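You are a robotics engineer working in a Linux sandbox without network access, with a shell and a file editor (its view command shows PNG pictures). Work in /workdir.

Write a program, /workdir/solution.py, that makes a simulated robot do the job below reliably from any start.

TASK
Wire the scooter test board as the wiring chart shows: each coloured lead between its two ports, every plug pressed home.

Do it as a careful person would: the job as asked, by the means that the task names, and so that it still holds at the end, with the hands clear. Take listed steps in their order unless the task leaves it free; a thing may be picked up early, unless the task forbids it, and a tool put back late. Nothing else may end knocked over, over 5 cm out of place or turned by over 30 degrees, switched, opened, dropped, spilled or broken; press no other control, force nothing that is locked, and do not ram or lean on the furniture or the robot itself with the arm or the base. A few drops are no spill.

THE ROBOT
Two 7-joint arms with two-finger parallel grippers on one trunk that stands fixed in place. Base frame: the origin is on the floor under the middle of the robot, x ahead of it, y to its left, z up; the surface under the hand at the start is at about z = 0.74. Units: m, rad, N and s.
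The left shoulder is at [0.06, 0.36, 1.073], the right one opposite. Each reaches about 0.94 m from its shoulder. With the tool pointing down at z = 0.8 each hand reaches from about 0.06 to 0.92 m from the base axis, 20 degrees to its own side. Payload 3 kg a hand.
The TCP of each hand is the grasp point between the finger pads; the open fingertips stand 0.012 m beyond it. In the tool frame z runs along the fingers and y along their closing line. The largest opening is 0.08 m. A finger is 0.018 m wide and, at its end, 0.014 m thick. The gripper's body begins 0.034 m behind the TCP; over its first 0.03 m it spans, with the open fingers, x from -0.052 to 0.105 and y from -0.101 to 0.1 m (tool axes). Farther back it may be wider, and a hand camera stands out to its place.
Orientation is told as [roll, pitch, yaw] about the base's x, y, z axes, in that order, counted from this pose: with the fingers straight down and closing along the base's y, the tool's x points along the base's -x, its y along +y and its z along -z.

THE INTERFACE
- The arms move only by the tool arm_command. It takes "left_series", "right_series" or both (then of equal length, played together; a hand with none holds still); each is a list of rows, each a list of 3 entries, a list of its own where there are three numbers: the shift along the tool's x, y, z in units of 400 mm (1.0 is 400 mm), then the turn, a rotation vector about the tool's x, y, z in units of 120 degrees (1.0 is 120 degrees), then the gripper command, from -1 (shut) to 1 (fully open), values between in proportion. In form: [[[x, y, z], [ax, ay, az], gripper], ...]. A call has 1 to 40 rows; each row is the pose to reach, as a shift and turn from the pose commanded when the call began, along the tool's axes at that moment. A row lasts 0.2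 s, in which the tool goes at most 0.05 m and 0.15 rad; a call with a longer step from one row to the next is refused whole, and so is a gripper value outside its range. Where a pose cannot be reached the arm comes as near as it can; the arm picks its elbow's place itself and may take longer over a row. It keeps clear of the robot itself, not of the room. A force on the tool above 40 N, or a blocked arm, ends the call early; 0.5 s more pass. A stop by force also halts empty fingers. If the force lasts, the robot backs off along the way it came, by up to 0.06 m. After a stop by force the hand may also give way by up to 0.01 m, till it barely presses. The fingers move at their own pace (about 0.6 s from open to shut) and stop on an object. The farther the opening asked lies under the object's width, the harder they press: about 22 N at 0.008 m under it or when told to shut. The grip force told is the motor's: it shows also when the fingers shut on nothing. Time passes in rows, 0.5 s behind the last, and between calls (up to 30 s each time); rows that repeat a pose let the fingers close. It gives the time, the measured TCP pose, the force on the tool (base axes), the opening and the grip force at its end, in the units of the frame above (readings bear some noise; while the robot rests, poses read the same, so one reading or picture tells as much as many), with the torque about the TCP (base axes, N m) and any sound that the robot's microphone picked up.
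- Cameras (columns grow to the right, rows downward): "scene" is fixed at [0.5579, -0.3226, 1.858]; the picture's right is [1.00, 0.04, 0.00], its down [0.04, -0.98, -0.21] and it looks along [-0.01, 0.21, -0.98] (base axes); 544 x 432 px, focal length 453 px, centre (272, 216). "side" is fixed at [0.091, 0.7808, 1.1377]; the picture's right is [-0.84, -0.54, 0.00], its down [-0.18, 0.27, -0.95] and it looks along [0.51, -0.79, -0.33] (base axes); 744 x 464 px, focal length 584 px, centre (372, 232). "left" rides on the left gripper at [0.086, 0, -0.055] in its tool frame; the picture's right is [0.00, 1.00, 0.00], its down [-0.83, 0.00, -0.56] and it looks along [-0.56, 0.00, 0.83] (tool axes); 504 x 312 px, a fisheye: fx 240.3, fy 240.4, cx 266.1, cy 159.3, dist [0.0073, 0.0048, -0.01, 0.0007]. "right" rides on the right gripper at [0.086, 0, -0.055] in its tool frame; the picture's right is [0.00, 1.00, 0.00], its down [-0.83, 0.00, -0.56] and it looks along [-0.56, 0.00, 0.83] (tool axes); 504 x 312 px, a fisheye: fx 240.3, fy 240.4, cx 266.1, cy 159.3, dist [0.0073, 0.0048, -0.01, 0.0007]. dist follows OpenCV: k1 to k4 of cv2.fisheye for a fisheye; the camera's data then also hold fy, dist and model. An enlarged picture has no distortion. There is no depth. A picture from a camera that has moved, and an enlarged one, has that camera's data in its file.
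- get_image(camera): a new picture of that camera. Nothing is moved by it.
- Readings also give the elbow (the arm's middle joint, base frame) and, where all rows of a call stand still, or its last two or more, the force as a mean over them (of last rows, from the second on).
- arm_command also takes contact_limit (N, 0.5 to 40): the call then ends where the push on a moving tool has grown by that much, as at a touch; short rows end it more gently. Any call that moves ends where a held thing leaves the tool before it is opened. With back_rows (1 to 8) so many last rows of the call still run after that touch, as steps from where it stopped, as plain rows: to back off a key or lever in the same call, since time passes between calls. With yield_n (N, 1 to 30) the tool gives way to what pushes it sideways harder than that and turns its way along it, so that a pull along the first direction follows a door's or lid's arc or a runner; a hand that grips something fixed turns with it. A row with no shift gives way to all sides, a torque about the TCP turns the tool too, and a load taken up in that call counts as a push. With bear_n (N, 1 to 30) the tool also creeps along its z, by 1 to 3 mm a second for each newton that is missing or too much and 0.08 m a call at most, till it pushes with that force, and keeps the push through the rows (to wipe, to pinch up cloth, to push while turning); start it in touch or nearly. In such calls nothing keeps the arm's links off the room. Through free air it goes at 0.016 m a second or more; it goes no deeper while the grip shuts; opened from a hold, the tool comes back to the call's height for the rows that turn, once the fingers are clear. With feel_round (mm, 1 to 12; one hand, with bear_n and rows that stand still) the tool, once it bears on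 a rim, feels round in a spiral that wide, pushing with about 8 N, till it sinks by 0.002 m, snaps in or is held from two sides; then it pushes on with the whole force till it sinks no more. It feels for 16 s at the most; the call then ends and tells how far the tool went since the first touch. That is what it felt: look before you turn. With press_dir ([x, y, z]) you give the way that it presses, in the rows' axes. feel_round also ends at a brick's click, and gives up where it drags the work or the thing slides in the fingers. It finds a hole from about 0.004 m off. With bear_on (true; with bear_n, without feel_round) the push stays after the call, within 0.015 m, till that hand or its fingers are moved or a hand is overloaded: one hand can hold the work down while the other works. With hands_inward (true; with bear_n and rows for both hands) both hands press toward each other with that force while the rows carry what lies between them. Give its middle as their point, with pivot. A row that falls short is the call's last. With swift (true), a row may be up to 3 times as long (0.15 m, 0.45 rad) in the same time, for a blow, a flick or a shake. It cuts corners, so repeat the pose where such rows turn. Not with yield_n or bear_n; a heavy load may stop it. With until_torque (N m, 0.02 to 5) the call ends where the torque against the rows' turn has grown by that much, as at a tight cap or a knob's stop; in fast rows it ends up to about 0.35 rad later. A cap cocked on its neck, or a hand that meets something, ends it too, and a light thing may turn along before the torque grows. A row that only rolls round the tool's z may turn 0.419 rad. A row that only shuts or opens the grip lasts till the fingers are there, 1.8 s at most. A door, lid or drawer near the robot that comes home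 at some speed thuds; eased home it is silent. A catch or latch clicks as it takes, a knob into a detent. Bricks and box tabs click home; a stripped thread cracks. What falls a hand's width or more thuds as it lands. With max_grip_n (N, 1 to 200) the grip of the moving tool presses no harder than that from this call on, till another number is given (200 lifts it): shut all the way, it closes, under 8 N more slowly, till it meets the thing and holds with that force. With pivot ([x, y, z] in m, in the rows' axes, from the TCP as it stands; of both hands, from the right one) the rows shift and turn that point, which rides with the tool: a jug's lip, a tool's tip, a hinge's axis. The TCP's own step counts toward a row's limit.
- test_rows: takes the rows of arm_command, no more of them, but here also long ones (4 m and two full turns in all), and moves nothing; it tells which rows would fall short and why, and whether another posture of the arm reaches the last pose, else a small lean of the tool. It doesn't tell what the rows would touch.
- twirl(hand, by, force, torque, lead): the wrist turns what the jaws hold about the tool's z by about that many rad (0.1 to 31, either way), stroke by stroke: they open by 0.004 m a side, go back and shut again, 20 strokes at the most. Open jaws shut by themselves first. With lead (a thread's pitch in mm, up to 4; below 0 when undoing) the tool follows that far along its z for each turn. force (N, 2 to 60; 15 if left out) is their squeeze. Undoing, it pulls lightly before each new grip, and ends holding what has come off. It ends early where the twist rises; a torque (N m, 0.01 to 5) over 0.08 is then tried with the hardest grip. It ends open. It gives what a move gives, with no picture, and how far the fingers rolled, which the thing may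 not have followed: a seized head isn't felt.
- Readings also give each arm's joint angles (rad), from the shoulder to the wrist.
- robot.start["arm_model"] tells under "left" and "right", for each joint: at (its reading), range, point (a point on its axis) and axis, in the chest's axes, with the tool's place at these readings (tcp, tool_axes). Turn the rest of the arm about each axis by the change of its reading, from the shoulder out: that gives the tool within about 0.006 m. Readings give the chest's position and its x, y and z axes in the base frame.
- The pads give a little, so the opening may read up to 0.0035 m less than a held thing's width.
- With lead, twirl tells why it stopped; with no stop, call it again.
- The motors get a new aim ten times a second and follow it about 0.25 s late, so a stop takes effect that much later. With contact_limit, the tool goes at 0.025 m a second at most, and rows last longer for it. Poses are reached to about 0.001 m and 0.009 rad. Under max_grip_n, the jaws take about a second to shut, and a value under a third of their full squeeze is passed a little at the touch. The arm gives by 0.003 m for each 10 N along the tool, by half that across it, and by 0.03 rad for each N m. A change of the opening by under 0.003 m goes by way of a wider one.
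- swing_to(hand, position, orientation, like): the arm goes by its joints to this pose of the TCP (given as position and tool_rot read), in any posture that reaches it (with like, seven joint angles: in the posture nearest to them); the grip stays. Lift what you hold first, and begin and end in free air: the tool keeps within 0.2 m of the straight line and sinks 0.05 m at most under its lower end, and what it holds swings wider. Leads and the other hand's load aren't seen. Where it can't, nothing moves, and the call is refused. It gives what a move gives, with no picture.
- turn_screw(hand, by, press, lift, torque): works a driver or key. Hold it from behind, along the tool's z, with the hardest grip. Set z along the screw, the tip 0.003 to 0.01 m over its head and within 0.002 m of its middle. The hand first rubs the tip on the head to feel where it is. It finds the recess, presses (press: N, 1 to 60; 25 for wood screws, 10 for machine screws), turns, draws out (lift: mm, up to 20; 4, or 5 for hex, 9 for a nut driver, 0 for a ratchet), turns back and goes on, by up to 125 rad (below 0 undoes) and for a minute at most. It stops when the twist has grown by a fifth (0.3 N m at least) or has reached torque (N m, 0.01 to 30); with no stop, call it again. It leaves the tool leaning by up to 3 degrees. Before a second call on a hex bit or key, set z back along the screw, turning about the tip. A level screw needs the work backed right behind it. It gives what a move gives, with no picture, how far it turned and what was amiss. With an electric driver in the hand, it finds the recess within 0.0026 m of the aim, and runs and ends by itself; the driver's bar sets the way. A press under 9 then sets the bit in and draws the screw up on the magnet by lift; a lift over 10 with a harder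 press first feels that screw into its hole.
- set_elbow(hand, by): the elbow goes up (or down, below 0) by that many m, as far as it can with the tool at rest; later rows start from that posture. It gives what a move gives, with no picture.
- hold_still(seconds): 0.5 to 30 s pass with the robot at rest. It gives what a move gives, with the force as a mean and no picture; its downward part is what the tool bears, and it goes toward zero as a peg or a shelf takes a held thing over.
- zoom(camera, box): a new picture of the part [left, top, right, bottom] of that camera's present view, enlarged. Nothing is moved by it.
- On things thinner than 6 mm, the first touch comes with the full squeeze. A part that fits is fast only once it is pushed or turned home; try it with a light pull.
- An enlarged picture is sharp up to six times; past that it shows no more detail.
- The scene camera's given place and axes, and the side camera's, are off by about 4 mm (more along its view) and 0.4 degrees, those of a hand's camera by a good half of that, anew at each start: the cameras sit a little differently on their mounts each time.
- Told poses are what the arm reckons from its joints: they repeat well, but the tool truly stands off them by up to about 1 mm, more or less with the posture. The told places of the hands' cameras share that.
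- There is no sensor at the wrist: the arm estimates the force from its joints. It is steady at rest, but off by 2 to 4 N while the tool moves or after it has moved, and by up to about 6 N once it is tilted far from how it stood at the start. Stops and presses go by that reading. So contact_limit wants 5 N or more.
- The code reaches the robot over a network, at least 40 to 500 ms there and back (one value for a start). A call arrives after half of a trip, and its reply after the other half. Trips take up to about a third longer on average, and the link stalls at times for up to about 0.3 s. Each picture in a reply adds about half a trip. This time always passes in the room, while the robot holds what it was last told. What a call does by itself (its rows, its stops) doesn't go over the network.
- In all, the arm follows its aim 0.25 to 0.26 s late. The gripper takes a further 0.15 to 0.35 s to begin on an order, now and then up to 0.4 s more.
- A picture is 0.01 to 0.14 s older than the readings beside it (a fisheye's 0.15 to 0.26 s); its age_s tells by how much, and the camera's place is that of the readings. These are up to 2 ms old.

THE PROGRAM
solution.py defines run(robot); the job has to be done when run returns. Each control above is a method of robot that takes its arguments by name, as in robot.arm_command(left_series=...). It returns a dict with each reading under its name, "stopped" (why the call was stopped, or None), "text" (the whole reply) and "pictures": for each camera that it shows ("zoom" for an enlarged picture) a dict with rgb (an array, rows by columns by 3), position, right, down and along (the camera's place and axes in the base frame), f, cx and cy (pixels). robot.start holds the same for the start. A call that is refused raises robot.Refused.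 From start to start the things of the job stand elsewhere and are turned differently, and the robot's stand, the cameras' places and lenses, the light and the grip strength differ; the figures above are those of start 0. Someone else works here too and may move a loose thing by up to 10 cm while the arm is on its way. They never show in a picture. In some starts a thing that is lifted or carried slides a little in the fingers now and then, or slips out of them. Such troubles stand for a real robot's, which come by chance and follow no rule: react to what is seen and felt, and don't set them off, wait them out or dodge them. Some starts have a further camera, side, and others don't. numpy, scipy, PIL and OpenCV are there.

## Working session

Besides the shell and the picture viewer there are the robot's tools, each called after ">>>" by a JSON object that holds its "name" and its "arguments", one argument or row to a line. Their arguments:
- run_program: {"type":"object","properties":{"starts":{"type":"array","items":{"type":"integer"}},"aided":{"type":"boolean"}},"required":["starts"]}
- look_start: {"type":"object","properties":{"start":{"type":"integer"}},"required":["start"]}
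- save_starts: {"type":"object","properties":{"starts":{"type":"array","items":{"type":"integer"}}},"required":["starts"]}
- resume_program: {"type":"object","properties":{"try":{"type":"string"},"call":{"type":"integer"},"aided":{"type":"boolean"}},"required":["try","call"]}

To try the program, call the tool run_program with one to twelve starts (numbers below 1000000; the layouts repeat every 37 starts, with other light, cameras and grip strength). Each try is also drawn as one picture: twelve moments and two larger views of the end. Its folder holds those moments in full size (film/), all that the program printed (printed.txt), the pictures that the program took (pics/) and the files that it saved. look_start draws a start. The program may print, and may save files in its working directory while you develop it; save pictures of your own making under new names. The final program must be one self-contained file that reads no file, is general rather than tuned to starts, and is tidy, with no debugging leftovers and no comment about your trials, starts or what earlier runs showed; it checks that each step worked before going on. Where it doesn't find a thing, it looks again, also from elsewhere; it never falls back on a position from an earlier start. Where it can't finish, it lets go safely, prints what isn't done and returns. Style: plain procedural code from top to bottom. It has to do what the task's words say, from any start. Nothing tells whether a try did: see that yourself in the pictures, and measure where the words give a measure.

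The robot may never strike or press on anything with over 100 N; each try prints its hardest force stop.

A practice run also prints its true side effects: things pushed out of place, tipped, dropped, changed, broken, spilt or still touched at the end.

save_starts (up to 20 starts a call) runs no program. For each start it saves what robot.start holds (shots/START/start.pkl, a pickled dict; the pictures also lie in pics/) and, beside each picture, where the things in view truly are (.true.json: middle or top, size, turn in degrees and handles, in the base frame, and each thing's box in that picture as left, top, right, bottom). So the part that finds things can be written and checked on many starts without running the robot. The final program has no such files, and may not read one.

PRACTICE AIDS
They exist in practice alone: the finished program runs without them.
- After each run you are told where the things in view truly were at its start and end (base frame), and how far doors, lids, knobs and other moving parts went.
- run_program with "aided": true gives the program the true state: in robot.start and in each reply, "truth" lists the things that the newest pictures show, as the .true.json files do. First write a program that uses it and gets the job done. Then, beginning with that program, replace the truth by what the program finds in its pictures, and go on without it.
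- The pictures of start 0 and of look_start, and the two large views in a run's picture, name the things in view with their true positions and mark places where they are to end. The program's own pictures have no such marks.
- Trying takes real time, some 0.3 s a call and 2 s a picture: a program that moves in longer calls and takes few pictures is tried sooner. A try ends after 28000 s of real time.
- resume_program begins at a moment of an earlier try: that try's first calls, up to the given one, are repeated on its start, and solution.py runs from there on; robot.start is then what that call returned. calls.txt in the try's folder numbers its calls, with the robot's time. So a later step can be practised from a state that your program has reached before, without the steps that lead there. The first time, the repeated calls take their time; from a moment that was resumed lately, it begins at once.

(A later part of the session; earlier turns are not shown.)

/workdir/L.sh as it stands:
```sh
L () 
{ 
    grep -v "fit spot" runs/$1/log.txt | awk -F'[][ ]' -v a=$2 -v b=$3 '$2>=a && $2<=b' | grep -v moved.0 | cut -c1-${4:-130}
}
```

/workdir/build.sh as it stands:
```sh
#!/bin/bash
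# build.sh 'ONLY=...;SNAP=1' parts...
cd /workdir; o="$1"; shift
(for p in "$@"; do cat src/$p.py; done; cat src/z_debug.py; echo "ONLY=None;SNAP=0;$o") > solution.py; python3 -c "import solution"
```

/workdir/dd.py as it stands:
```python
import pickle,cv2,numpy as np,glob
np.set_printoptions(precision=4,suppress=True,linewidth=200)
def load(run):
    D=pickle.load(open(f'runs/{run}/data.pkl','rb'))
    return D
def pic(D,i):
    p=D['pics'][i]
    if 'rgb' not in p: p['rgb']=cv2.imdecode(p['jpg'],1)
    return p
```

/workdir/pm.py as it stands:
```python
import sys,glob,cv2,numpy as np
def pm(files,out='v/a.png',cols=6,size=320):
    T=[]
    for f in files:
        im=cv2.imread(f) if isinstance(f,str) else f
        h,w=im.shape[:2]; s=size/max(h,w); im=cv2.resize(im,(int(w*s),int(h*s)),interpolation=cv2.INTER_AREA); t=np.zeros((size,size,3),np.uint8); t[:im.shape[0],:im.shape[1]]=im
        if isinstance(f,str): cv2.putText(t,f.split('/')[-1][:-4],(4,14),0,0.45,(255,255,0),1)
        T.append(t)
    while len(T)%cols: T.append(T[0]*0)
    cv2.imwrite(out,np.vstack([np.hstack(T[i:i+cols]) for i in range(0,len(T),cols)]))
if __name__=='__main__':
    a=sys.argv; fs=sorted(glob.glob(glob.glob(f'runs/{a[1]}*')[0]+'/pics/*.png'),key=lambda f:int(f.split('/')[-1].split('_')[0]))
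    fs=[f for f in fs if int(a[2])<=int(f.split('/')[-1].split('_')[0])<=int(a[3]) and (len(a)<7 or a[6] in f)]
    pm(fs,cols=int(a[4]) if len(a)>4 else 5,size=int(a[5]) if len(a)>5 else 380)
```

>>> {"name": "run_program", "arguments": {
  "starts": [46,60],
  "aided": true
}}

```text
start 46: the program ran to its end; ended at 247 s after 130 calls; force stops 0; side effects: none; picture: runs/020_start46/film.png
truly, at the start (base frame, m): orange patch lead middle [0.742, 0.127, 0.743]; orange plug middle [0.594, 0.122, 0.746], turned -88.0 degrees; orange plug middle [0.889, 0.132, 0.746], turned -88.0 degrees; yellow patch lead middle [0.737, 0.176, 0.743]; yellow plug middle [0.59, 0.178, 0.746], turned -91.0 degrees; yellow plug middle [0.884, 0.174, 0.746], turned -91.0 degrees; purple patch lead middle [0.699, 0.207, 0.743]; purple plug middle [0.551, 0.209, 0.746], turned -91.0 degrees; purple plug middle [0.846, 0.205, 0.746], turned -91.0 degrees; brown patch lead middle [0.717, 0.242, 0.743]; brown plug middle [0.57, 0.247, 0.746], turned -92.0 degrees; brown plug middle [0.865, 0.238, 0.746], turned -92.0 degrees; black patch lead middle [0.687, 0.285, 0.743]; black plug middle [0.539, 0.286, 0.746], turned -90.0 degrees; black plug middle [0.834, 0.284, 0.746], turned -90.0 degrees; green patch lead middle [0.722, -0.359, 0.743]
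truly, at the end (base frame, m): orange patch lead middle [0.742, 0.127, 0.743]; orange plug middle [0.594, 0.122, 0.746], turned -88.0 degrees; orange plug middle [0.889, 0.132, 0.746], turned -88.0 degrees; yellow patch lead middle [0.717, 0.05, 0.809]; yellow plug middle [0.649, 0.052, 0.777], turned -76.0 degrees; yellow plug middle [0.703, 0.06, 0.778], turned -99.0 degrees; purple patch lead middle [0.699, 0.21, 0.743]; purple plug middle [0.551, 0.209, 0.747], turned -89.0 degrees; purple plug middle [0.845, 0.205, 0.747], turned -92.0 degrees; brown patch lead middle [0.717, 0.242, 0.743]; brown plug middle [0.57, 0.247, 0.746], turned -92.0 degrees; brown plug middle [0.865, 0.238, 0.746], turned -92.0 degrees; black patch lead middle [0.687, 0.285, 0.743]; black plug middle [0.539, 0.286, 0.746], turned -90.0 degrees; black plug middle [0.834, 0.284, 0.746], turned -90.0 degrees; green patch lead middle [0.722, -0.359, 0.743]
All leads are wired.

start 60: the program ran to its end; ended at 211 s after 136 calls; force stops 0; side effects: none; picture: runs/020_start60/film.png
truly, at the start (base frame, m): orange patch lead middle [0.573, 0.332, 0.743]; orange plug middle [0.426, 0.322, 0.746], turned -86.0 degrees; orange plug middle [0.72, 0.343, 0.746], turned -86.0 degrees; yellow patch lead middle [0.558, 0.39, 0.743]; yellow plug middle [0.41, 0.394, 0.746], turned -92.0 degrees; yellow plug middle [0.705, 0.386, 0.746], turned -92.0 degrees; purple patch lead middle [0.608, 0.437, 0.743]; purple plug middle [0.461, 0.439, 0.746], turned -91.0 degrees; purple plug middle [0.755, 0.434, 0.746], turned -91.0 degrees; brown patch lead middle [0.564, 0.478, 0.743]; brown plug middle [0.417, 0.479, 0.746], turned -90.0 degrees; brown plug middle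 [0.712, 0.478, 0.746], turned -90.0 degrees; black patch lead middle [0.548, 0.517, 0.743]; black plug middle [0.401, 0.51, 0.746], turned -87.0 degrees; black plug middle [0.695, 0.524, 0.746], turned -87.0 degrees; green patch lead middle [0.584, -0.17, 0.743]
truly, at the end (base frame, m): orange patch lead middle [0.573, 0.332, 0.743]; orange plug middle [0.426, 0.322, 0.746], turned -86.0 degrees; orange plug middle [0.72, 0.343, 0.746], turned -86.0 degrees; yellow patch lead middle [0.566, 0.25, 0.804]; yellow plug middle [0.499, 0.252, 0.777], turned -73.0 degrees; yellow plug middle [0.553, 0.26, 0.777], turned -97.0 degrees; purple patch lead middle [0.608, 0.437, 0.743]; purple plug middle [0.461, 0.439, 0.746], turned -91.0 degrees; purple plug middle [0.755, 0.434, 0.746], turned -91.0 degrees; brown patch lead middle [0.564, 0.478, 0.743]; brown plug middle [0.417, 0.479, 0.746], turned -90.0 degrees; brown plug middle [0.712, 0.478, 0.746], turned -90.0 degrees; black patch lead middle [0.548, 0.517, 0.743]; black plug middle [0.401, 0.51, 0.746], turned -87.0 degrees; black plug middle [0.695, 0.524, 0.746], turned -87.0 degrees; green patch lead middle [0.584, -0.17, 0.743]
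All leads are wired.
```

```bash
cd /workdir && . L.sh; L 020_start46 0 999 170; L 020_start60 0 999 170
```

```text
[2 5s 4r]     None ['left hand out of reach, approached as far as the arm can: row 9 (row 9: the arm is stretched; short by 0.014 m and 0.017 rad)'] ('left', [0.6581, -0.
[13 26s 25r]     stopped in row 13 (left hand): the force on the tool changed by as much as was asked; the commanded pose now l [] ('left', [0.6741, -0.0721, 0.7756], [-2
[13 26s 25r] felt left 0.7636 [-2.6, -1.0, 3.0]
[27 54s 47r]     stopped in row 14 (right hand): the force on the tool changed by as much as was asked; the commanded pose now  [] ('right', [0.6743, -0.1716, 0.7761], [-
[27 54s 47r] felt right 0.7641 [-0.6, -1.7, 2.3]
[29 58s 51r] calibrated [ 0.6751 -0.1201  0.7637 -0.4584] [ 0.0018  0.0012  0.0003  0.0021  0.0012  0.005  -0.0001] [ 0.0011  0.0014  0.0016  0.0002  0.0005  0.0074 -0.00
[32 66s 56r] chart 0.7974306 0.8551473 18
[36 72s 63r] step yellow {'left': None, 'right': None} [0, 10]
[39 76s 70r] spot yellow 2.16 1.36 30.1 43 [-0.1009  0.299  -0.0172]
[40 76s 73r] spot yellow 1.81 1.10 30.0 43 [ 0.219   0.2946 -0.0171]
[40 76s 73r] plug cost 0.09
[40 76s 73r] grasp yellow left 0.09 [-0.1021  0.299  -0.0093] 10 None 0.022
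[42 82s 78r] fit table yellow 1.07 [1.4  0.75] moved [-0.  -0.1  0. ] 1 deg err 1.2
[45 89s 83r] down 0.0004 [-0.2, -0.1, 3.9]
[46 91s 85r] in hand left [0.3299 8.3986] 100.1 deg 0.0117
[47 94s 92r] step yellow {'left': 'cross', 'right': None} [0, 10]
[55 108s 119r] fit hang yellow 1.15 [1.19 1.19] moved [ 0.2 17.5 -1.9] 5 deg err 2.4
[56 108s 122r] fit hang2 yellow 1.34 [1.21 1.51] moved [-0.9 -1.   0.1] 1 deg err 2.1
[56 108s 122r] hanging [ 0.0009  0.0164 -0.0186] [-0.0621 -0.0748 -0.9953]
[59 117s 131r] in hand right [0.0202 4.0544] 104.3 deg 0.0122
[59 117s 131r] step yellow {'left': 'cable', 'right': 'cross'} [0, 10]
[61 121s 139r]     None ['heard: thud'] ('left', [0.6003, 0.1002, 1.1838], [2.4, -3.1, -1.5], 0.0496, [0.265, -0.009, -0.045, 1.974, 1.044, 1.176, 1.358])
[62 122s 141r] step yellow {'left': None, 'right': 'cross'} [0, 10]
[67 131s 159r] fit cross yellow 0.77 [0.93 0.56 0.93] moved [ 0.   2.1 -0.6] 4 deg err 2.3
[67 131s 159r] in hand right [-0.8863  6.0036] 100.5 deg 0.0122
[69 136s 167r] in hand left [ 0.3741 24.9507] -0.1 deg 0.0122
[71 139s 172r] step yellow {'left': 'along', 'right': None} [0, 10]
[79 150s 198r] fit hang yellow 1.08 [1.14 1.09] moved [0.8 0.4 0.9] 11 deg err 0.6
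[80 150s 202r] fit hang2 yellow 1.21 [1.12 1.32] moved [-0.3 -0.8  0.1] 0 deg err 0.9
[80 150s 202r] hanging [-0.0067  0.0046  0.0042] [-0.0129  0.2432 -0.9699]
[85 161s 219r] in hand right [-0.3953  3.4888] 104.2 deg 0.0118
[85 161s 219r] step yellow {'left': 'along', 'right': 'cross'} [0, 10]
[88 166s 239r] fit along yellow 0.63 [0.71 0.67] moved [-1.8 -0.5 -1.8] 3 deg err 0.8
[88 166s 239r] in hand left [ 2.1601 26.7733] 2.8 deg 0.0122
[89 166s 243r] socket 0 [-0.6856  0.4419]
[92 175s 261r]     stopped in row 8 (left hand): it sank and bears again, or is held from two sides; the commanded pose is now th ['the left tool went since the first tou
[93 178s 269r] insert 0 [ 2.1977 -1.2946 -1.3526] [-9.2, 4.3, 24.1] snap [True, False]
[95 182s 282r] step yellow {'left': None, 'right': 'cross'} [10]
[100 190s 299r] fit cross yellow 0.81 [0.9  1.02 0.66] moved [ 0.6  1.1 -0.6] 2 deg err 0.9
[100 190s 299r] in hand right [-0.6569  4.7324] 102.5 deg 0.0118
[103 196s 307r] in hand left [-0.5529 24.4958] 0.2 deg 0.0118
[105 199s 313r] step yellow {'left': 'along', 'right': None} [10]
[108 204s 330r] fit along yellow 0.57 [0.48 0.7 ] moved [-1.  -0.1 -1. ] 1 deg err 0.7
[108 204s 330r] in hand left [ 0.4172 25.5408] 1.0 deg 0.0117
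[109 204s 332r] socket 10 [-0.6308 -0.0246]
[111 212s 341r]     stopped in row 8 (left hand): it sank and bears again, or is held from two sides; the commanded pose is now th ['the left tool went since the first to
[112 215s 345r] insert 10 [ 0.2756 -0.3936  0.0798] [-8.5, 3.6, 25.1] snap [True, False]
[117 227s 355r] swing [-0.066, -0.211, -0.112, 2.272, -0.031, 1.075, -0.164]
[123 236s 365r] fit seated yellow 0.89 [0.76 1.07] moved [0.2 0.2 1.7] 0 deg err 0.9
[123 236s 365r] fit seated yellow 1.01 [1.13 1.14] moved [ 0.9 -0.1 -0.3] 2 deg err 2.0
[130 246s 377r] real time 376.5747940540314
[13 22s 21r]     stopped in row 13 (left hand): the force on the tool changed by as much as was asked; the commanded pose now l [] ('left', [0.5255, 0.1303, 0.7768], [-0.
[13 22s 21r] felt left 0.7648 [-0.7, 0.9, -0.1]
[27 45s 40r]     stopped in row 13 (right hand): the force on the tool changed by as much as was asked; the commanded pose now  [] ('right', [0.5265, 0.0303, 0.7764], [0.
[27 45s 40r] felt right 0.7644 [0.6, -3.3, 1.2]
[29 48s 43r] calibrated [ 0.5252  0.0795  0.7644 -0.1242] [-0.0016 -0.0001 -0.0055  0.0011  0.0016  0.0027 -0.0032] [-0.0002  0.002  -0.0011  0.0019 -0.0097  0.0027 -0.00
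[32 54s 48r] chart 0.83304626 0.5818179 18
[36 58s 53r] step yellow {'left': None, 'right': None} [0, 10]
[39 60s 58r] spot yellow 2.29 1.33 29.9 43 [-0.1282  0.3154 -0.0169]
[40 60s 60r] spot yellow 1.99 1.00 29.7 43 [ 0.1919  0.3062 -0.0171]
[40 60s 61r] plug cost 0.01
[40 60s 61r] grasp yellow left 0.01 [-0.1293  0.3154 -0.009 ] 10 None 0.022
[42 65s 65r] fit table yellow 1.03 [1.38 0.69] moved [-0.  0.  0.] 1 deg err 1.1
[45 71s 69r] down 0.0005 [1.3, 2.8, -3.0]
[46 73s 71r] in hand left [0.1384 8.3468] 99.6 deg 0.0117
[47 76s 76r] step yellow {'left': 'cross', 'right': None} [0, 10]
[57 92s 103r]     None ['right hand out of reach, approached as far as the arm can: row 1'] ('right', [0.5099, -0.0518, 1.1202], [-1.8, -1.1, 3.1], 0.0499, [0.897, -0.192
[57 92s 103r] elbow right [0.096, -0.3721, 1.397]
[58 92s 105r] fit hang yellow 1.35 [1.33 1.43] moved [ 8.6 14.  -2.6] 6 deg err 2.3
[59 92s 108r] fit hang2 yellow 1.44 [1.29 1.61] moved [-0.3 -0.5 -0. ] 1 deg err 2.2
[59 92s 108r] hanging [ 0.0007  0.0188 -0.0205] [-0.0435 -0.0804 -0.9958]
[62 99s 115r] in hand right [-0.409   3.7079] 104.0 deg 0.0121
[62 99s 115r] step yellow {'left': 'cable', 'right': 'cross'} [0, 10]
[65 104s 124r] step yellow {'left': None, 'right': 'cross'} [0, 10]
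[67 108s 131r]     None ['left hand out of reach, approached as far as the arm can: row 1'] ('left', [0.4725, 0.1567, 1.223], [0.5, 2.5, -1.3], 0.0398, [0.543, -0.482, -0
[67 108s 131r] elbow left [0.008, 0.4231, 1.3891]
[68 109s 132r]     None ['left hand out of reach, approached as far as the arm can: row 1'] ('left', [0.4725, 0.1567, 1.2229], [0.6, 2.5, -1.3], 0.0398, [0.543, -0.482, -
[68 109s 132r] elbow left [0.008, 0.4231, 1.3891]
[69 110s 134r]     None ['left hand out of reach, approached as far as the arm can: row 1'] ('left', [0.4725, 0.1567, 1.2229], [0.5, 2.6, -1.1], 0.0398, [0.543, -0.482, -
[69 110s 134r] elbow left [0.008, 0.4231, 1.3891]
[73 114s 143r] fit cross yellow 0.66 [0.9  1.1  0.17] moved [0.7 3.1 0. ] 5 deg err 2.6
[73 114s 143r] in hand right [-2.4902  6.0428] 99.5 deg 0.0121
[76 119s 149r] in hand left [ 0.1074 23.6267] -0.2 deg 0.0121
[78 122s 155r] step yellow {'left': 'along', 'right': None} [0, 10]
[86 130s 181r] fit hang yellow 1.12 [1.25 1.09] moved [-0.6 -3.3  1.7] 11 deg err 2.4
[87 130s 185r] fit hang2 yellow 1.29 [1.24 1.35] moved [ 0.2  0.4 -0.1] 1 deg err 2.2
[87 130s 185r] hanging [-0.0052  0.0005  0.0021] [-0.0164  0.2344 -0.972 ]
[91 138s 204r] in hand right [0.3824 3.7533] 103.9 deg 0.0119
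[91 138s 204r] step yellow {'left': 'along', 'right': 'cross'} [0, 10]
[94 143s 223r] fit along yellow 0.67 [0.79 0.72] moved [ 0.9 -1.3 -2.7] 1 deg err 1.3
[94 143s 223r] in hand left [-0.8233 26.3727] 0.5 deg 0.0121
[95 143s 226r] socket 0 [-0.0471  0.3369]
[97 150s 243r]     stopped in row 8 (left hand): it sank and bears again, or is held from two sides; the commanded pose is now th ['the left tool went since the first tou
[98 152s 249r] insert 0 [ 1.6095  0.172  -2.9692] [-6.6, 3.9, 24.1] snap [True, False]
[100 156s 259r] step yellow {'left': None, 'right': 'cross'} [10]
[105 162s 273r] fit cross yellow 0.62 [0.51 0.36 1.09] moved [-0.8  0.7 -0.9] 2 deg err 1.1
[105 162s 273r] in hand right [0.519  4.8795] 102.3 deg 0.0119
[107 166s 278r] in hand left [ 0.4203 26.0354] 0.3 deg 0.0121
[109 169s 283r] step yellow {'left': 'along', 'right': None} [10]
[112 173s 299r] fit along yellow 0.57 [0.51 0.77] moved [-0.1 -0.8 -2.1] 3 deg err 2.6
[112 173s 299r] in hand left [ 0.5703 28.098 ] 3.0 deg 0.0121
[113 173s 302r] socket 10 [0.2984 0.2094]
[115 180s 314r]     stopped in row 8 (left hand): it sank and bears again, or is held from two sides; the commanded pose is now th ['the left tool went since the first to
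[116 183s 319r] insert 10 [ 0.4605  0.3187 -6.4945] [-6.6, 3.1, 22.9] snap [True, False]
[121 193s 328r] swing [-0.108, -0.714, -0.038, 2.688, -0.028, 1.166, -0.127]
[122 195s 330r] swing [0.138, -0.674, 0.169, 2.653, 0.117, 1.157, 0.225]
[128 201s 338r] fit seated yellow 0.68 [0.67 0.7 ] moved [0.1 0.1 0.1] 0 deg err 0.5
[128 201s 339r] fit seated yellow 0.87 [0.91 1.13] moved [ 2.7  0.1 -4.4] 2 deg err 4.9
[134 210s 347r] swing [0.136, -0.672, 0.171, 2.653, 0.117, 1.157, 0.225]
[136 211s 349r] real time 348.56106996536255
```

```bash
cd /workdir && ./build.sh "ONLY=None;SNAP=1;CAP=9000" a_base b_board c_plug d_pick e_flow
```

```text
(no output)
```

>>> {"name": "run_program", "arguments": {
  "starts": [47,70,72,55,58,59,69,41,43,45,94,48],
  "aided": true
}}

```text
start 47: the program ran to its end; ended at 1298 s after 720 calls; force stops 0; side effects: none; picture: runs/021_start47/film.png
truly, at the start (base frame, m): orange patch lead middle [0.564, 0.278, 0.743]; orange plug middle [0.418, 0.262, 0.746], turned -84.0 degrees; orange plug middle [0.711, 0.294, 0.746], turned -84.0 degrees; yellow patch lead middle [0.546, 0.34, 0.743]; yellow plug middle [0.399, 0.342, 0.746], turned -91.0 degrees; yellow plug middle [0.693, 0.337, 0.746], turned -91.0 degrees; purple patch lead middle [0.569, 0.387, 0.743]; purple plug middle [0.422, 0.385, 0.746], turned -89.0 degrees; purple plug middle [0.716, 0.388, 0.746], turned -89.0 degrees; brown patch lead middle [0.542, 0.423, 0.743]; brown plug middle [0.395, 0.418, 0.746], turned -88.0 degrees; brown plug middle [0.689, 0.427, 0.746], turned -88.0 degrees; black patch lead middle [0.592, 0.495, 0.743]; black plug middle [0.445, 0.487, 0.746], turned -87.0 degrees; black plug middle [0.739, 0.503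, 0.746], turned -87.0 degrees; green patch lead middle [0.545, -0.218, 0.743]
truly, at the end (base frame, m): orange patch lead middle [0.595, -0.097, 0.814]; orange plug middle [0.553, -0.114, 0.777], turned -98.0 degrees; orange plug middle [0.552, -0.063, 0.777], turned -86.0 degrees; yellow patch lead middle [0.56, 0.189, 0.817]; yellow plug middle [0.498, 0.202, 0.777], turned -88.0 degrees; yellow plug middle [0.552, 0.211, 0.777], turned -98.0 degrees; purple patch lead middle [0.539, -0.029, 0.822]; purple plug middle [0.498, -0.071, 0.777], turned -85.0 degrees; purple plug middle [0.498, 0.018, 0.777], turned -100.0 degrees; brown patch lead middle [0.594, 0.087, 0.807]; brown plug middle [0.552, 0.048, 0.777], turned -94.0 degrees; brown plug middle [0.552, 0.137, 0.777], turned -96.0 degrees; black patch lead middle [0.564, -0.079, 0.825]; black plug middle [0.498, -0.109, 0.777], turned -89.0 degrees; black plug middle [0.553, -0.026, 0.777], turned -99.0 degrees; green patch lead middle [0.56, -0.08, 0.821]
All leads are wired.

start 70: the program ran to its end; ended at 1246 s after 681 calls; force stops 0; side effects: none; picture: runs/021_start70/film.png
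truly, at the start (base frame, m): orange patch lead middle [0.598, 0.335, 0.743]; orange plug middle [0.451, 0.339, 0.746], turned -92.0 degrees; orange plug middle [0.745, 0.331, 0.746], turned -92.0 degrees; yellow patch lead middle [0.566, 0.387, 0.743]; yellow plug middle [0.419, 0.385, 0.746], turned -89.0 degrees; yellow plug middle [0.713, 0.388, 0.746], turned -89.0 degrees; purple patch lead middle [0.577, 0.417, 0.743]; purple plug middle [0.43, 0.416, 0.746], turned -90.0 degrees; purple plug middle [0.724, 0.418, 0.746], turned -90.0 degrees; brown patch lead middle [0.588, 0.48, 0.743]; brown plug middle [0.441, 0.476, 0.746], turned -89.0 degrees; brown plug middle [0.736, 0.483, 0.746], turned -89.0 degrees; black patch lead middle [0.568, 0.534, 0.743]; black plug middle [0.422, 0.55, 0.746], turned -96.0 degrees; black plug middle [0.714, 0.517, 0.746], turned -96.0 degrees; green patch lead middle [0.541, -0.168, 0.743]
truly, at the end (base frame, m): orange patch lead middle [0.594, -0.045, 0.812]; orange plug middle [0.552, -0.064, 0.777], turned -82.0 degrees; orange plug middle [0.552, -0.013, 0.777], turned -99.0 degrees; yellow patch lead middle [0.563, 0.252, 0.803]; yellow plug middle [0.498, 0.252, 0.777], turned -71.0 degrees; yellow plug middle [0.552, 0.26, 0.777], turned -103.0 degrees; purple patch lead middle [0.538, 0.019, 0.822]; purple plug middle [0.498, -0.021, 0.777], turned -86.0 degrees; purple plug middle [0.498, 0.068, 0.777], turned -103.0 degrees; brown patch lead middle [0.593, 0.139, 0.815]; brown plug middle [0.552, 0.098, 0.777], turned -78.0 degrees; brown plug middle [0.552, 0.186, 0.777], turned -108.0 degrees; black patch lead middle [0.563, -0.029, 0.825]; black plug middle [0.498, -0.059, 0.777], turned -84.0 degrees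; black plug middle [0.552, 0.024, 0.777], turned -104.0 degrees; green patch lead middle [0.559, -0.031, 0.822]
All leads are wired.

start 72: the program ran to its end; ended at 1425 s after 838 calls; force stops 0; side effects: none; picture: runs/021_start72/film.png
truly, at the start (base frame, m): orange patch lead middle [0.557, 0.317, 0.743]; orange plug middle [0.41, 0.306, 0.746], turned -86.0 degrees; orange plug middle [0.703, 0.328, 0.746], turned -86.0 degrees; yellow patch lead middle [0.595, 0.387, 0.743]; yellow plug middle [0.447, 0.384, 0.746], turned -89.0 degrees; yellow plug middle [0.742, 0.39, 0.746], turned -89.0 degrees; purple patch lead middle [0.549, 0.43, 0.743]; purple plug middle [0.401, 0.427, 0.746], turned -89.0 degrees; purple plug middle [0.696, 0.433, 0.746], turned -89.0 degrees; brown patch lead middle [0.595, 0.476, 0.743]; brown plug middle [0.448, 0.48, 0.746], turned -91.0 degrees; brown plug middle [0.742, 0.473, 0.746], turned -91.0 degrees; black patch lead middle [0.603, 0.558, 0.743]; black plug middle [0.458, 0.539, 0.746], turned -82.0 degrees; black plug middle [0.749, 0.578, 0.746], turned -82.0 degrees; green patch lead middle [0.583, -0.16, 0.743]
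truly, at the end (base frame, m): orange patch lead middle [0.59, -0.03, 0.794]; orange plug middle [0.552, -0.063, 0.777], turned -69.0 degrees; orange plug middle [0.552, -0.013, 0.777], turned 172.0 degrees; yellow patch lead middle [0.564, 0.251, 0.804]; yellow plug middle [0.498, 0.252, 0.777], turned -81.0 degrees; yellow plug middle [0.552, 0.261, 0.777], turned -99.0 degrees; purple patch lead middle [0.539, 0.02, 0.821]; purple plug middle [0.498, -0.021, 0.777], turned -86.0 degrees; purple plug middle [0.498, 0.068, 0.777], turned -102.0 degrees; brown patch lead middle [0.594, 0.138, 0.812]; brown plug middle [0.552, 0.098, 0.777], turned -84.0 degrees; brown plug middle [0.552, 0.187, 0.777], turned -104.0 degrees; black patch lead middle [0.565, -0.033, 0.82]; black plug middle [0.498, -0.059, 0.777], turned -90.0 degrees; black plug middle [0.552, 0.024, 0.777], turned -101.0 degrees; green patch lead middle [0.559, -0.03, 0.813]
All leads are wired.

start 55: the program ran to its end; ended at 1402 s after 704 calls; force stops 0; side effects: none; picture: runs/021_start55/film.png
truly, at the start (base frame, m): orange patch lead middle [0.684, 0.335, 0.743]; orange plug middle [0.537, 0.34, 0.746], turned -92.0 degrees; orange plug middle [0.831, 0.329, 0.746], turned -92.0 degrees; yellow patch lead middle [0.645, 0.381, 0.743]; yellow plug middle [0.498, 0.387, 0.746], turned -92.0 degrees; yellow plug middle [0.792, 0.374, 0.746], turned -92.0 degrees; purple patch lead middle [0.662, 0.42, 0.743]; purple plug middle [0.515, 0.433, 0.746], turned -95.0 degrees; purple plug middle [0.809, 0.407, 0.746], turned -95.0 degrees; brown patch lead middle [0.705, 0.477, 0.743]; brown plug middle [0.558, 0.475, 0.746], turned -89.0 degrees; brown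 plug middle [0.852, 0.48, 0.746], turned -89.0 degrees; black patch lead middle [0.655, 0.561, 0.743]; black plug middle [0.508, 0.564, 0.746], turned -91.0 degrees; black plug middle [0.803, 0.559, 0.746], turned -91.0 degrees; green patch lead middle [0.646, -0.157, 0.743]
truly, at the end (base frame, m): orange patch lead middle [0.694, -0.038, 0.801]; orange plug middle [0.652, -0.064, 0.777], turned -83.0 degrees; orange plug middle [0.652, -0.013, 0.777], turned -101.0 degrees; yellow patch lead middle [0.663, 0.252, 0.793]; yellow plug middle [0.599, 0.252, 0.777], turned -76.0 degrees; yellow plug middle [0.652, 0.261, 0.777], turned -101.0 degrees; purple patch lead middle [0.632, 0.037, 0.823]; purple plug middle [0.598, -0.021, 0.777], turned -89.0 degrees; purple plug middle [0.598, 0.068, 0.777], turned -99.0 degrees; brown patch lead middle [0.692, 0.145, 0.804]; brown plug middle [0.652, 0.098, 0.777], turned -80.0 degrees; brown plug middle [0.652, 0.186, 0.777], turned -84.0 degrees; black patch lead middle [0.664, -0.029, 0.82]; black plug middle [0.598, -0.058, 0.777], turned -89.0 degrees; black plug middle [0.652, 0.024, 0.777], turned -103.0 degrees; green patch lead middle [0.661, -0.031, 0.819]
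All leads are wired.

start 58: the program ran to its end; ended at 1386 s after 695 calls; force stops 0; side effects: none; picture: runs/021_start58/film.png
truly, at the start (base frame, m): orange patch lead middle [0.648, 0.335, 0.743]; orange plug middle [0.501, 0.343, 0.746], turned -93.0 degrees; orange plug middle [0.795, 0.328, 0.746], turned -93.0 degrees; yellow patch lead middle [0.69, 0.378, 0.743]; yellow plug middle [0.543, 0.373, 0.746], turned -88.0 degrees; yellow plug middle [0.837, 0.382, 0.746], turned -88.0 degrees; purple patch lead middle [0.652, 0.42, 0.743]; purple plug middle [0.505, 0.425, 0.746], turned -92.0 degrees; purple plug middle [0.799, 0.416, 0.746], turned -92.0 degrees; brown patch lead middle [0.7, 0.47, 0.743]; brown plug middle [0.553, 0.482, 0.746], turned -95.0 degrees; brown plug middle [0.847, 0.458, 0.746], turned -95.0 degrees; black patch lead middle [0.638, 0.526, 0.743]; black plug middle [0.492, 0.506, 0.746], turned -82.0 degrees; black plug middle [0.784, 0.546, 0.746], turned -82.0 degrees; green patch lead middle [0.658, -0.182, 0.743]
truly, at the end (base frame, m): orange patch lead middle [0.695, -0.046, 0.811]; orange plug middle [0.653, -0.064, 0.777], turned -93.0 degrees; orange plug middle [0.653, -0.013, 0.777], turned -95.0 degrees; yellow patch lead middle [0.663, 0.25, 0.805]; yellow plug middle [0.598, 0.252, 0.777], turned -83.0 degrees; yellow plug middle [0.652, 0.261, 0.777], turned -91.0 degrees; purple patch lead middle [0.64, 0.022, 0.822]; purple plug middle [0.598, -0.021, 0.777], turned -93.0 degrees; purple plug middle [0.598, 0.068, 0.777], turned -96.0 degrees; brown patch lead middle [0.693, 0.151, 0.812]; brown plug middle [0.652, 0.098, 0.777], turned -77.0 degrees; brown plug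 middle [0.652, 0.186, 0.777], turned -96.0 degrees; black patch lead middle [0.664, -0.028, 0.824]; black plug middle [0.598, -0.058, 0.777], turned -88.0 degrees; black plug middle [0.653, 0.024, 0.777], turned -102.0 degrees; green patch lead middle [0.66, -0.031, 0.821]
All leads are wired.

start 59: the program ran to its end; ended at 1363 s after 727 calls; force stops 0; side effects: none; picture: runs/021_start59/film.png
truly, at the start (base frame, m): orange patch lead middle [0.63, 0.276, 0.743]; orange plug middle [0.482, 0.274, 0.746], turned -89.0 degrees; orange plug middle [0.777, 0.278, 0.746], turned -89.0 degrees; yellow patch lead middle [0.589, 0.314, 0.743]; yellow plug middle [0.442, 0.316, 0.746], turned -91.0 degrees; yellow plug middle [0.736, 0.313, 0.746], turned -91.0 degrees; purple patch lead middle [0.589, 0.367, 0.743]; purple plug middle [0.442, 0.377, 0.746], turned -94.0 degrees; purple plug middle [0.736, 0.357, 0.746], turned -94.0 degrees; brown patch lead middle [0.653, 0.422, 0.743]; brown plug middle [0.507, 0.434, 0.746], turned -94.0 degrees; brown plug middle [0.8, 0.411, 0.746], turned -94.0 degrees; black patch lead middle [0.644, 0.48, 0.743]; black plug middle [0.497, 0.487, 0.746], turned -93.0 degrees; black plug middle [0.791, 0.472, 0.746], turned -93.0 degrees; green patch lead middle [0.605, -0.221, 0.743]
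truly, at the end (base frame, m): orange patch lead middle [0.645, -0.096, 0.814]; orange plug middle [0.603, -0.114, 0.777], turned -93.0 degrees; orange plug middle [0.603, -0.063, 0.777], turned -96.0 degrees; yellow patch lead middle [0.614, 0.202, 0.8]; yellow plug middle [0.548, 0.202, 0.777], turned -79.0 degrees; yellow plug middle [0.602, 0.211, 0.777], turned -89.0 degrees; purple patch lead middle [0.589, -0.03, 0.823]; purple plug middle [0.549, -0.071, 0.777], turned -94.0 degrees; purple plug middle [0.549, 0.019, 0.777], turned -97.0 degrees; brown patch lead middle [0.643, 0.089, 0.808]; brown plug middle [0.603, 0.048, 0.777], turned -95.0 degrees; brown plug middle [0.602, 0.137, 0.777], turned -99.0 degrees; black patch lead middle [0.615, -0.079, 0.825]; black plug middle [0.548, -0.109, 0.777], turned -96.0 degrees; black plug middle [0.603, -0.026, 0.777], turned -96.0 degrees; green patch lead middle [0.612, -0.084, 0.825]
All leads are wired.

start 69: the program ran to its end; ended at 1139 s after 702 calls; force stops 0; side effects: none; picture: runs/021_start69/film.png
truly, at the start (base frame, m): orange patch lead middle [0.64, 0.285, 0.743]; orange plug middle [0.493, 0.295, 0.746], turned -94.0 degrees; orange plug middle [0.787, 0.276, 0.746], turned -94.0 degrees; yellow patch lead middle [0.615, 0.326, 0.743]; yellow plug middle [0.468, 0.326, 0.746], turned -90.0 degrees; yellow plug middle [0.762, 0.326, 0.746], turned -90.0 degrees; purple patch lead middle [0.611, 0.382, 0.743]; purple plug middle [0.464, 0.381, 0.746], turned -90.0 degrees; purple plug middle [0.758, 0.382, 0.746], turned -90.0 degrees; brown patch lead middle [0.613, 0.421, 0.743]; brown plug middle [0.466, 0.429, 0.746], turned -93.0 degrees; brown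 plug middle [0.76, 0.413, 0.746], turned -93.0 degrees; black patch lead middle [0.632, 0.489, 0.743]; black plug middle [0.487, 0.514, 0.746], turned -100.0 degrees; black plug middle [0.778, 0.465, 0.746], turned -100.0 degrees; green patch lead middle [0.639, -0.209, 0.743]
truly, at the end (base frame, m): orange patch lead middle [0.645, -0.09, 0.806]; orange plug middle [0.602, -0.114, 0.777], turned -87.0 degrees; orange plug middle [0.603, -0.063, 0.777], turned -98.0 degrees; yellow patch lead middle [0.614, 0.202, 0.799]; yellow plug middle [0.548, 0.202, 0.777], turned -73.0 degrees; yellow plug middle [0.602, 0.211, 0.777], turned -99.0 degrees; purple patch lead middle [0.589, -0.024, 0.822]; purple plug middle [0.548, -0.071, 0.777], turned -86.0 degrees; purple plug middle [0.548, 0.018, 0.777], turned -102.0 degrees; brown patch lead middle [0.643, 0.091, 0.806]; brown plug middle [0.602, 0.049, 0.777], turned -85.0 degrees; brown plug middle [0.602, 0.136, 0.777], turned -101.0 degrees; black patch lead middle [0.615, -0.072, 0.819]; black plug middle [0.548, -0.109, 0.777], turned -82.0 degrees; black plug middle [0.602, -0.026, 0.777], turned -104.0 degrees; green patch lead middle [0.61, -0.082, 0.822]
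next_step: the fingers met something on the way down
All leads are wired.

start 41: the program ran to its end; ended at 2187 s after 1267 calls; force stops 0; side effects: none; picture: runs/021_start41/film.png
truly, at the start (base frame, m): orange patch lead middle [0.758, 0.232, 0.743]; orange plug middle [0.611, 0.221, 0.746], turned -85.0 degrees; orange plug middle [0.904, 0.244, 0.746], turned -85.0 degrees; yellow patch lead middle [0.713, 0.253, 0.743]; yellow plug middle [0.568, 0.239, 0.746], turned -90.0 degrees; yellow plug middle [0.854, 0.294, 0.754], turned -66.0 degrees; purple patch lead middle [0.739, 0.294, 0.743]; purple plug middle [0.592, 0.291, 0.746], turned -89.0 degrees; purple plug middle [0.887, 0.298, 0.746], turned -88.0 degrees; brown patch lead middle [0.75, 0.351, 0.743]; brown plug middle [0.603, 0.363, 0.746], turned -95.0 degrees; brown plug middle [0.897, 0.34, 0.746], turned -95.0 degrees; black patch lead middle [0.759, 0.436, 0.743]; black plug middle [0.613, 0.446, 0.746], turned -94.0 degrees; black plug middle [0.906, 0.426, 0.746], turned -94.0 degrees; green patch lead middle [0.715, -0.27, 0.743]
truly, at the end (base frame, m): orange patch lead middle [0.745, -0.145, 0.81]; orange plug middle [0.703, -0.164, 0.777], turned -87.0 degrees; orange plug middle [0.703, -0.113, 0.777], turned -100.0 degrees; yellow patch lead middle [0.712, 0.151, 0.803]; yellow plug middle [0.647, 0.152, 0.777], turned -73.0 degrees; yellow plug middle [0.703, 0.16, 0.777], turned -100.0 degrees; purple patch lead middle [0.692, -0.064, 0.809]; purple plug middle [0.648, -0.121, 0.777], turned -88.0 degrees; purple plug middle [0.649, -0.032, 0.778], turned -96.0 degrees; brown patch lead middle [0.743, 0.053, 0.801]; brown plug middle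 [0.702, -0.002, 0.777], turned -74.0 degrees; brown plug middle [0.703, 0.087, 0.777], turned -96.0 degrees; black patch lead middle [0.713, -0.133, 0.824]; black plug middle [0.648, -0.159, 0.777], turned -87.0 degrees; black plug middle [0.702, -0.077, 0.777], turned -103.0 degrees; green patch lead middle [0.709, -0.128, 0.817]
next_step: a move was stopped: stopped in row 1 (right hand): the held thing left the tool; the commanded pose is now the measured one
next_step: the plug does not sit well across the fingers
next_step: the left hand closed to 0.0000 m, which is not a along hold
next_step: the plug is no longer where it was seen
next_step: the plug is no longer where it was seen
next_step: the left hand closed to 0.0000 m, which is not a cable hold
next_step: the cable is no longer where it was seen
next_step: the left hand closed to 0.0000 m, which is not a cable hold
next_step: the cable is no longer where it was seen
next_step: the plug is no longer where it was seen
next_step: the fingers met something on the way down
next_step: the fingers met something on the way down
next_step: the fingers met something on the way down
next_step: the fingers met something on the way down
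next_step: the fingers met something on the way down
next_step: the fingers met something on the way down
next_step: the fingers met something on the way down
next_step: the fingers met something on the way down
next_step: the fingers met something on the way down
next_step: the fingers met something on the way down
All leads are wired.

start 43: the program ran to its end; ended at 1305 s after 649 calls; force stops 0; side effects: none; picture: runs/021_start43/film.png
truly, at the start (base frame, m): orange patch lead middle [0.649, 0.117, 0.743]; orange plug middle [0.502, 0.127, 0.746], turned -94.0 degrees; orange plug middle [0.796, 0.106, 0.746], turned -94.0 degrees; yellow patch lead middle [0.607, 0.167, 0.743]; yellow plug middle [0.46, 0.175, 0.746], turned -93.0 degrees; yellow plug middle [0.754, 0.158, 0.746], turned -93.0 degrees; purple patch lead middle [0.659, 0.225, 0.743]; purple plug middle [0.512, 0.229, 0.746], turned -91.0 degrees; purple plug middle [0.806, 0.222, 0.746], turned -91.0 degrees; brown patch lead middle [0.616, 0.273, 0.743]; brown plug middle [0.469, 0.269, 0.746], turned -88.0 degrees; brown plug middle [0.763, 0.277, 0.746], turned -89.0 degrees; black patch lead middle [0.598, 0.357, 0.743]; black plug middle [0.453, 0.333, 0.746], turned -81.0 degrees; black plug middle [0.744, 0.38, 0.746], turned -81.0 degrees; green patch lead middle [0.628, -0.364, 0.743]
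truly, at the end (base frame, m): orange patch lead middle [0.644, -0.247, 0.809]; orange plug middle [0.602, -0.263, 0.777], turned -93.0 degrees; orange plug middle [0.603, -0.213, 0.777], turned -96.0 degrees; yellow patch lead middle [0.608, 0.038, 0.817]; yellow plug middle [0.548, 0.052, 0.777], turned -87.0 degrees; yellow plug middle [0.602, 0.061, 0.777], turned -98.0 degrees; purple patch lead middle [0.59, -0.181, 0.822]; purple plug middle [0.548, -0.221, 0.777], turned -91.0 degrees; purple plug middle [0.549, -0.132, 0.777], turned -97.0 degrees; brown patch lead middle [0.644, -0.061, 0.814]; brown plug middle [0.602, -0.102, 0.777], turned -83.0 degrees; brown plug middle [0.602, -0.014, 0.777], turned -100.0 degrees; black patch lead middle [0.614, -0.229, 0.824]; black plug middle [0.548, -0.258, 0.777], turned -91.0 degrees; black plug middle [0.603, -0.176, 0.777], turned -98.0 degrees; green patch lead middle [0.611, -0.23, 0.819]
All leads are wired.

start 45: the program ran to its end; ended at 1103 s after 712 calls; force stops 0; side effects: none; picture: runs/021_start45/film.png
truly, at the start (base frame, m): orange patch lead middle [0.701, 0.13, 0.743]; orange plug middle [0.554, 0.143, 0.746], turned -95.0 degrees; orange plug middle [0.848, 0.117, 0.746], turned -95.0 degrees; yellow patch lead middle [0.639, 0.179, 0.743]; yellow plug middle [0.492, 0.176, 0.746], turned -89.0 degrees; yellow plug middle [0.786, 0.183, 0.746], turned -89.0 degrees; purple patch lead middle [0.698, 0.232, 0.743]; purple plug middle [0.551, 0.23, 0.746], turned -89.0 degrees; purple plug middle [0.845, 0.234, 0.746], turned -89.0 degrees; brown patch lead middle [0.696, 0.279, 0.743]; brown plug middle [0.549, 0.275, 0.746], turned -88.0 degrees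; brown plug middle [0.843, 0.284, 0.746], turned -88.0 degrees; black patch lead middle [0.646, 0.342, 0.743]; black plug middle [0.5, 0.323, 0.746], turned -83.0 degrees; black plug middle [0.792, 0.361, 0.746], turned -83.0 degrees; green patch lead middle [0.703, -0.361, 0.743]
truly, at the end (base frame, m): orange patch lead middle [0.693, -0.246, 0.806]; orange plug middle [0.652, -0.263, 0.777], turned -94.0 degrees; orange plug middle [0.652, -0.213, 0.777], turned -96.0 degrees; yellow patch lead middle [0.661, 0.039, 0.812]; yellow plug middle [0.598, 0.052, 0.777], turned -94.0 degrees; yellow plug middle [0.652, 0.061, 0.777], turned -95.0 degrees; purple patch lead middle [0.639, -0.174, 0.82]; purple plug middle [0.598, -0.221, 0.777], turned -85.0 degrees; purple plug middle [0.598, -0.132, 0.777], turned -99.0 degrees; brown patch lead middle [0.69, -0.062, 0.802]; brown plug middle [0.652, -0.101, 0.777], turned -93.0 degrees; brown plug middle [0.652, -0.013, 0.777], turned -97.0 degrees; black patch lead middle [0.654, -0.214, 0.807]; black plug middle [0.598, -0.259, 0.777], turned -95.0 degrees; black plug middle [0.652, -0.176, 0.777], turned -93.0 degrees; green patch lead middle [0.662, -0.231, 0.817]
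All leads are wired.

start 94: the program ran to its end; ended at 1112 s after 722 calls; force stops 0; side effects: none; picture: runs/021_start94/film.png
truly, at the start (base frame, m): orange patch lead middle [0.59, 0.173, 0.743]; orange plug middle [0.443, 0.165, 0.746], turned -87.0 degrees; orange plug middle [0.737, 0.181, 0.746], turned -87.0 degrees; yellow patch lead middle [0.627, 0.221, 0.743]; yellow plug middle [0.479, 0.225, 0.746], turned -91.0 degrees; yellow plug middle [0.774, 0.218, 0.746], turned -91.0 degrees; purple patch lead middle [0.653, 0.274, 0.743]; purple plug middle [0.506, 0.276, 0.746], turned -90.0 degrees; purple plug middle [0.8, 0.273, 0.746], turned -91.0 degrees; brown patch lead middle [0.64, 0.365, 0.743]; brown plug middle [0.499, 0.406, 0.746], turned -102.0 degrees; brown plug middle [0.782, 0.325, 0.746], turned -103.0 degrees; black patch lead middle [0.6, 0.386, 0.744]; black plug middle [0.461, 0.341, 0.746], turned -76.0 degrees; black plug middle [0.738, 0.43, 0.746], turned -78.0 degrees; green patch lead middle [0.596, -0.327, 0.743]
truly, at the end (base frame, m): orange patch lead middle [0.645, -0.196, 0.807]; orange plug middle [0.602, -0.214, 0.777], turned -85.0 degrees; orange plug middle [0.603, -0.163, 0.777], turned -97.0 degrees; yellow patch lead middle [0.61, 0.088, 0.817]; yellow plug middle [0.549, 0.102, 0.777], turned -88.0 degrees; yellow plug middle [0.603, 0.111, 0.777], turned -100.0 degrees; purple patch lead middle [0.59, -0.127, 0.82]; purple plug middle [0.548, -0.171, 0.777], turned -87.0 degrees; purple plug middle [0.549, -0.082, 0.777], turned -102.0 degrees; brown patch lead middle [0.644, -0.013, 0.812]; brown plug middle [0.602, -0.052, 0.777], turned -95.0 degrees; brown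 plug middle [0.603, 0.037, 0.777], turned -97.0 degrees; black patch lead middle [0.612, -0.189, 0.819]; black plug middle [0.548, -0.208, 0.777], turned 131.0 degrees; black plug middle [0.602, -0.127, 0.777], turned 62.0 degrees; green patch lead middle [0.613, -0.182, 0.818]
All leads are wired.

start 48: the program ran to its end; ended at 1216 s after 730 calls; force stops 0; side effects: none; picture: runs/021_start48/film.png
truly, at the start (base frame, m): orange patch lead middle [0.543, 0.234, 0.743]; orange plug middle [0.396, 0.228, 0.746], turned -88.0 degrees; orange plug middle [0.69, 0.241, 0.746], turned -88.0 degrees; yellow patch lead middle [0.546, 0.284, 0.743]; yellow plug middle [0.398, 0.282, 0.746], turned -89.0 degrees; yellow plug middle [0.693, 0.286, 0.746], turned -89.0 degrees; purple patch lead middle [0.567, 0.318, 0.743]; purple plug middle [0.42, 0.316, 0.746], turned -89.0 degrees; purple plug middle [0.714, 0.321, 0.746], turned -89.0 degrees; brown patch lead middle [0.563, 0.412, 0.744]; brown plug middle [0.429, 0.473, 0.746], turned -116.0 degrees; brown plug middle [0.7, 0.357, 0.746], turned -109.0 degrees; black patch lead middle [0.586, 0.432, 0.743]; black plug middle [0.447, 0.383, 0.746], turned -68.0 degrees; black plug middle [0.729, 0.466, 0.746], turned -80.0 degrees; green patch lead middle [0.611, -0.249, 0.744]
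truly, at the end (base frame, m): orange patch lead middle [0.594, -0.139, 0.807]; orange plug middle [0.552, -0.164, 0.777], turned -93.0 degrees; orange plug middle [0.553, -0.113, 0.777], turned -95.0 degrees; yellow patch lead middle [0.56, 0.138, 0.816]; yellow plug middle [0.498, 0.152, 0.777], turned -96.0 degrees; yellow plug middle [0.552, 0.161, 0.777], turned -95.0 degrees; purple patch lead middle [0.539, -0.078, 0.823]; purple plug middle [0.498, -0.121, 0.777], turned -83.0 degrees; purple plug middle [0.498, -0.032, 0.777], turned -102.0 degrees; brown patch lead middle [0.594, 0.041, 0.809]; brown plug middle [0.552, -0.001, 0.777], turned 65.0 degrees; brown plug middle [0.552, 0.086, 0.777], turned 128.0 degrees; black patch lead middle [0.565, -0.123, 0.812]; black plug middle [0.498, -0.159, 0.777], turned -94.0 degrees; black plug middle [0.553, -0.076, 0.777], turned -95.0 degrees; green patch lead middle [0.558, -0.144, 0.814]
All leads are wired.
```

```bash
cd /workdir && . L.sh; grep -n MISHAP runs/021_start*/log.txt | cut -c1-170; for d in runs/021_start*; do echo $d $(grep "fit seated" $d/log.txt | wc -l) $(grep -c "press again" $d/log.txt) $(grep -c leant $d/log.txt) $(grep -c "heard: thud" $d/log.txt) $(grep -c "pop" $d/log.txt) $(grep -c " drag " $d/log.txt); done; cat sp.py
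```

```text
runs/021_start41/log.txt:391:[590 1062s 2211r] MISHAP blue a move was stopped: stopped in row 1 (right hand): the held thing left the tool; the commanded pose is now the 
runs/021_start41/log.txt:411:[625 1118s 2395r] MISHAP blue the plug does not sit well across the fingers
runs/021_start41/log.txt:415:[636 1139s 2422r] MISHAP blue the left hand closed to 0.0000 m, which is not a along hold
runs/021_start41/log.txt:427:[650 1160s 2455r] MISHAP blue the plug is no longer where it was seen
runs/021_start41/log.txt:436:[661 1176s 2474r] MISHAP blue the plug is no longer where it was seen
runs/021_start41/log.txt:452:[685 1215s 2514r] MISHAP blue the left hand closed to 0.0000 m, which is not a cable hold
runs/021_start41/log.txt:467:[702 1241s 2542r] MISHAP blue the cable is no longer where it was seen
runs/021_start41/log.txt:486:[724 1277s 2582r] MISHAP blue the left hand closed to 0.0000 m, which is not a cable hold
runs/021_start41/log.txt:504:[742 1305s 2616r] MISHAP blue the cable is no longer where it was seen
runs/021_start41/log.txt:516:[754 1323s 2636r] MISHAP blue the plug is no longer where it was seen
runs/021_start41/log.txt:644:[941 1660s 3289r] MISHAP blue the fingers met something on the way down
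runs/021_start41/log.txt:664:[962 1690s 3347r] MISHAP blue the fingers met something on the way down
runs/021_start41/log.txt:681:[982 1720s 3403r] MISHAP blue the fingers met something on the way down
runs/021_start41/log.txt:698:[1002 1750s 3449r] MISHAP blue the fingers met something on the way down
runs/021_start41/log.txt:715:[1022 1782s 3493r] MISHAP blue the fingers met something on the way down
runs/021_start41/log.txt:732:[1045 1819s 3544r] MISHAP blue the fingers met something on the way down
runs/021_start41/log.txt:749:[1065 1852s 3585r] MISHAP blue the fingers met something on the way down
runs/021_start41/log.txt:769:[1086 1882s 3628r] MISHAP blue the fingers met something on the way down
runs/021_start41/log.txt:792:[1108 1915s 3681r] MISHAP blue the fingers met something on the way down
runs/021_start41/log.txt:809:[1128 1944s 3716r] MISHAP blue the fingers met something on the way down
runs/021_start69/log.txt:19:[45 72s 89r] MISHAP orange the fingers met something on the way down
runs/021_start41 50 1 0 3 1 1
runs/021_start43 18 0 0 1 0 0
runs/021_start45 18 0 0 1 0 0
runs/021_start47 18 0 0 1 0 0
runs/021_start48 18 0 0 0 0 2
runs/021_start55 18 0 0 2 0 1
runs/021_start58 18 0 0 1 0 1
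runs/021_start59 18 0 0 1 0 1
runs/021_start69 18 0 0 2 0 1
runs/021_start70 18 0 0 1 0 0
runs/021_start72 18 0 0 2 0 2
runs/021_start94 18 0 0 1 0 1
# sp.py cols size run:tag:t0:t1 ...   pictures by tag/time
from dd import *
from pm import pm
import sys
ims=[]
for spec in sys.argv[3:]:
    run,tag,a,b=spec.split(':'); D=load(run); last=None
    for p in D['pics']:
        if float(a)<=p['time']<=float(b) and (not tag or p['tag'] in tag.split(',')):
            im=pic(D,p['index'])['rgb'][...,::-1].copy(); cv2.putText(im,f'{run[9:]} {p["hand"][0]} {p["tag"] or ""} {p["time"]:.0f}s #{p["index"]}',(4,24),0,.8,(255,255,0),2); ims.append(im)
pm(ims[:36],cols=int(sys.argv[1]),size=int(sys.argv[2]))
```

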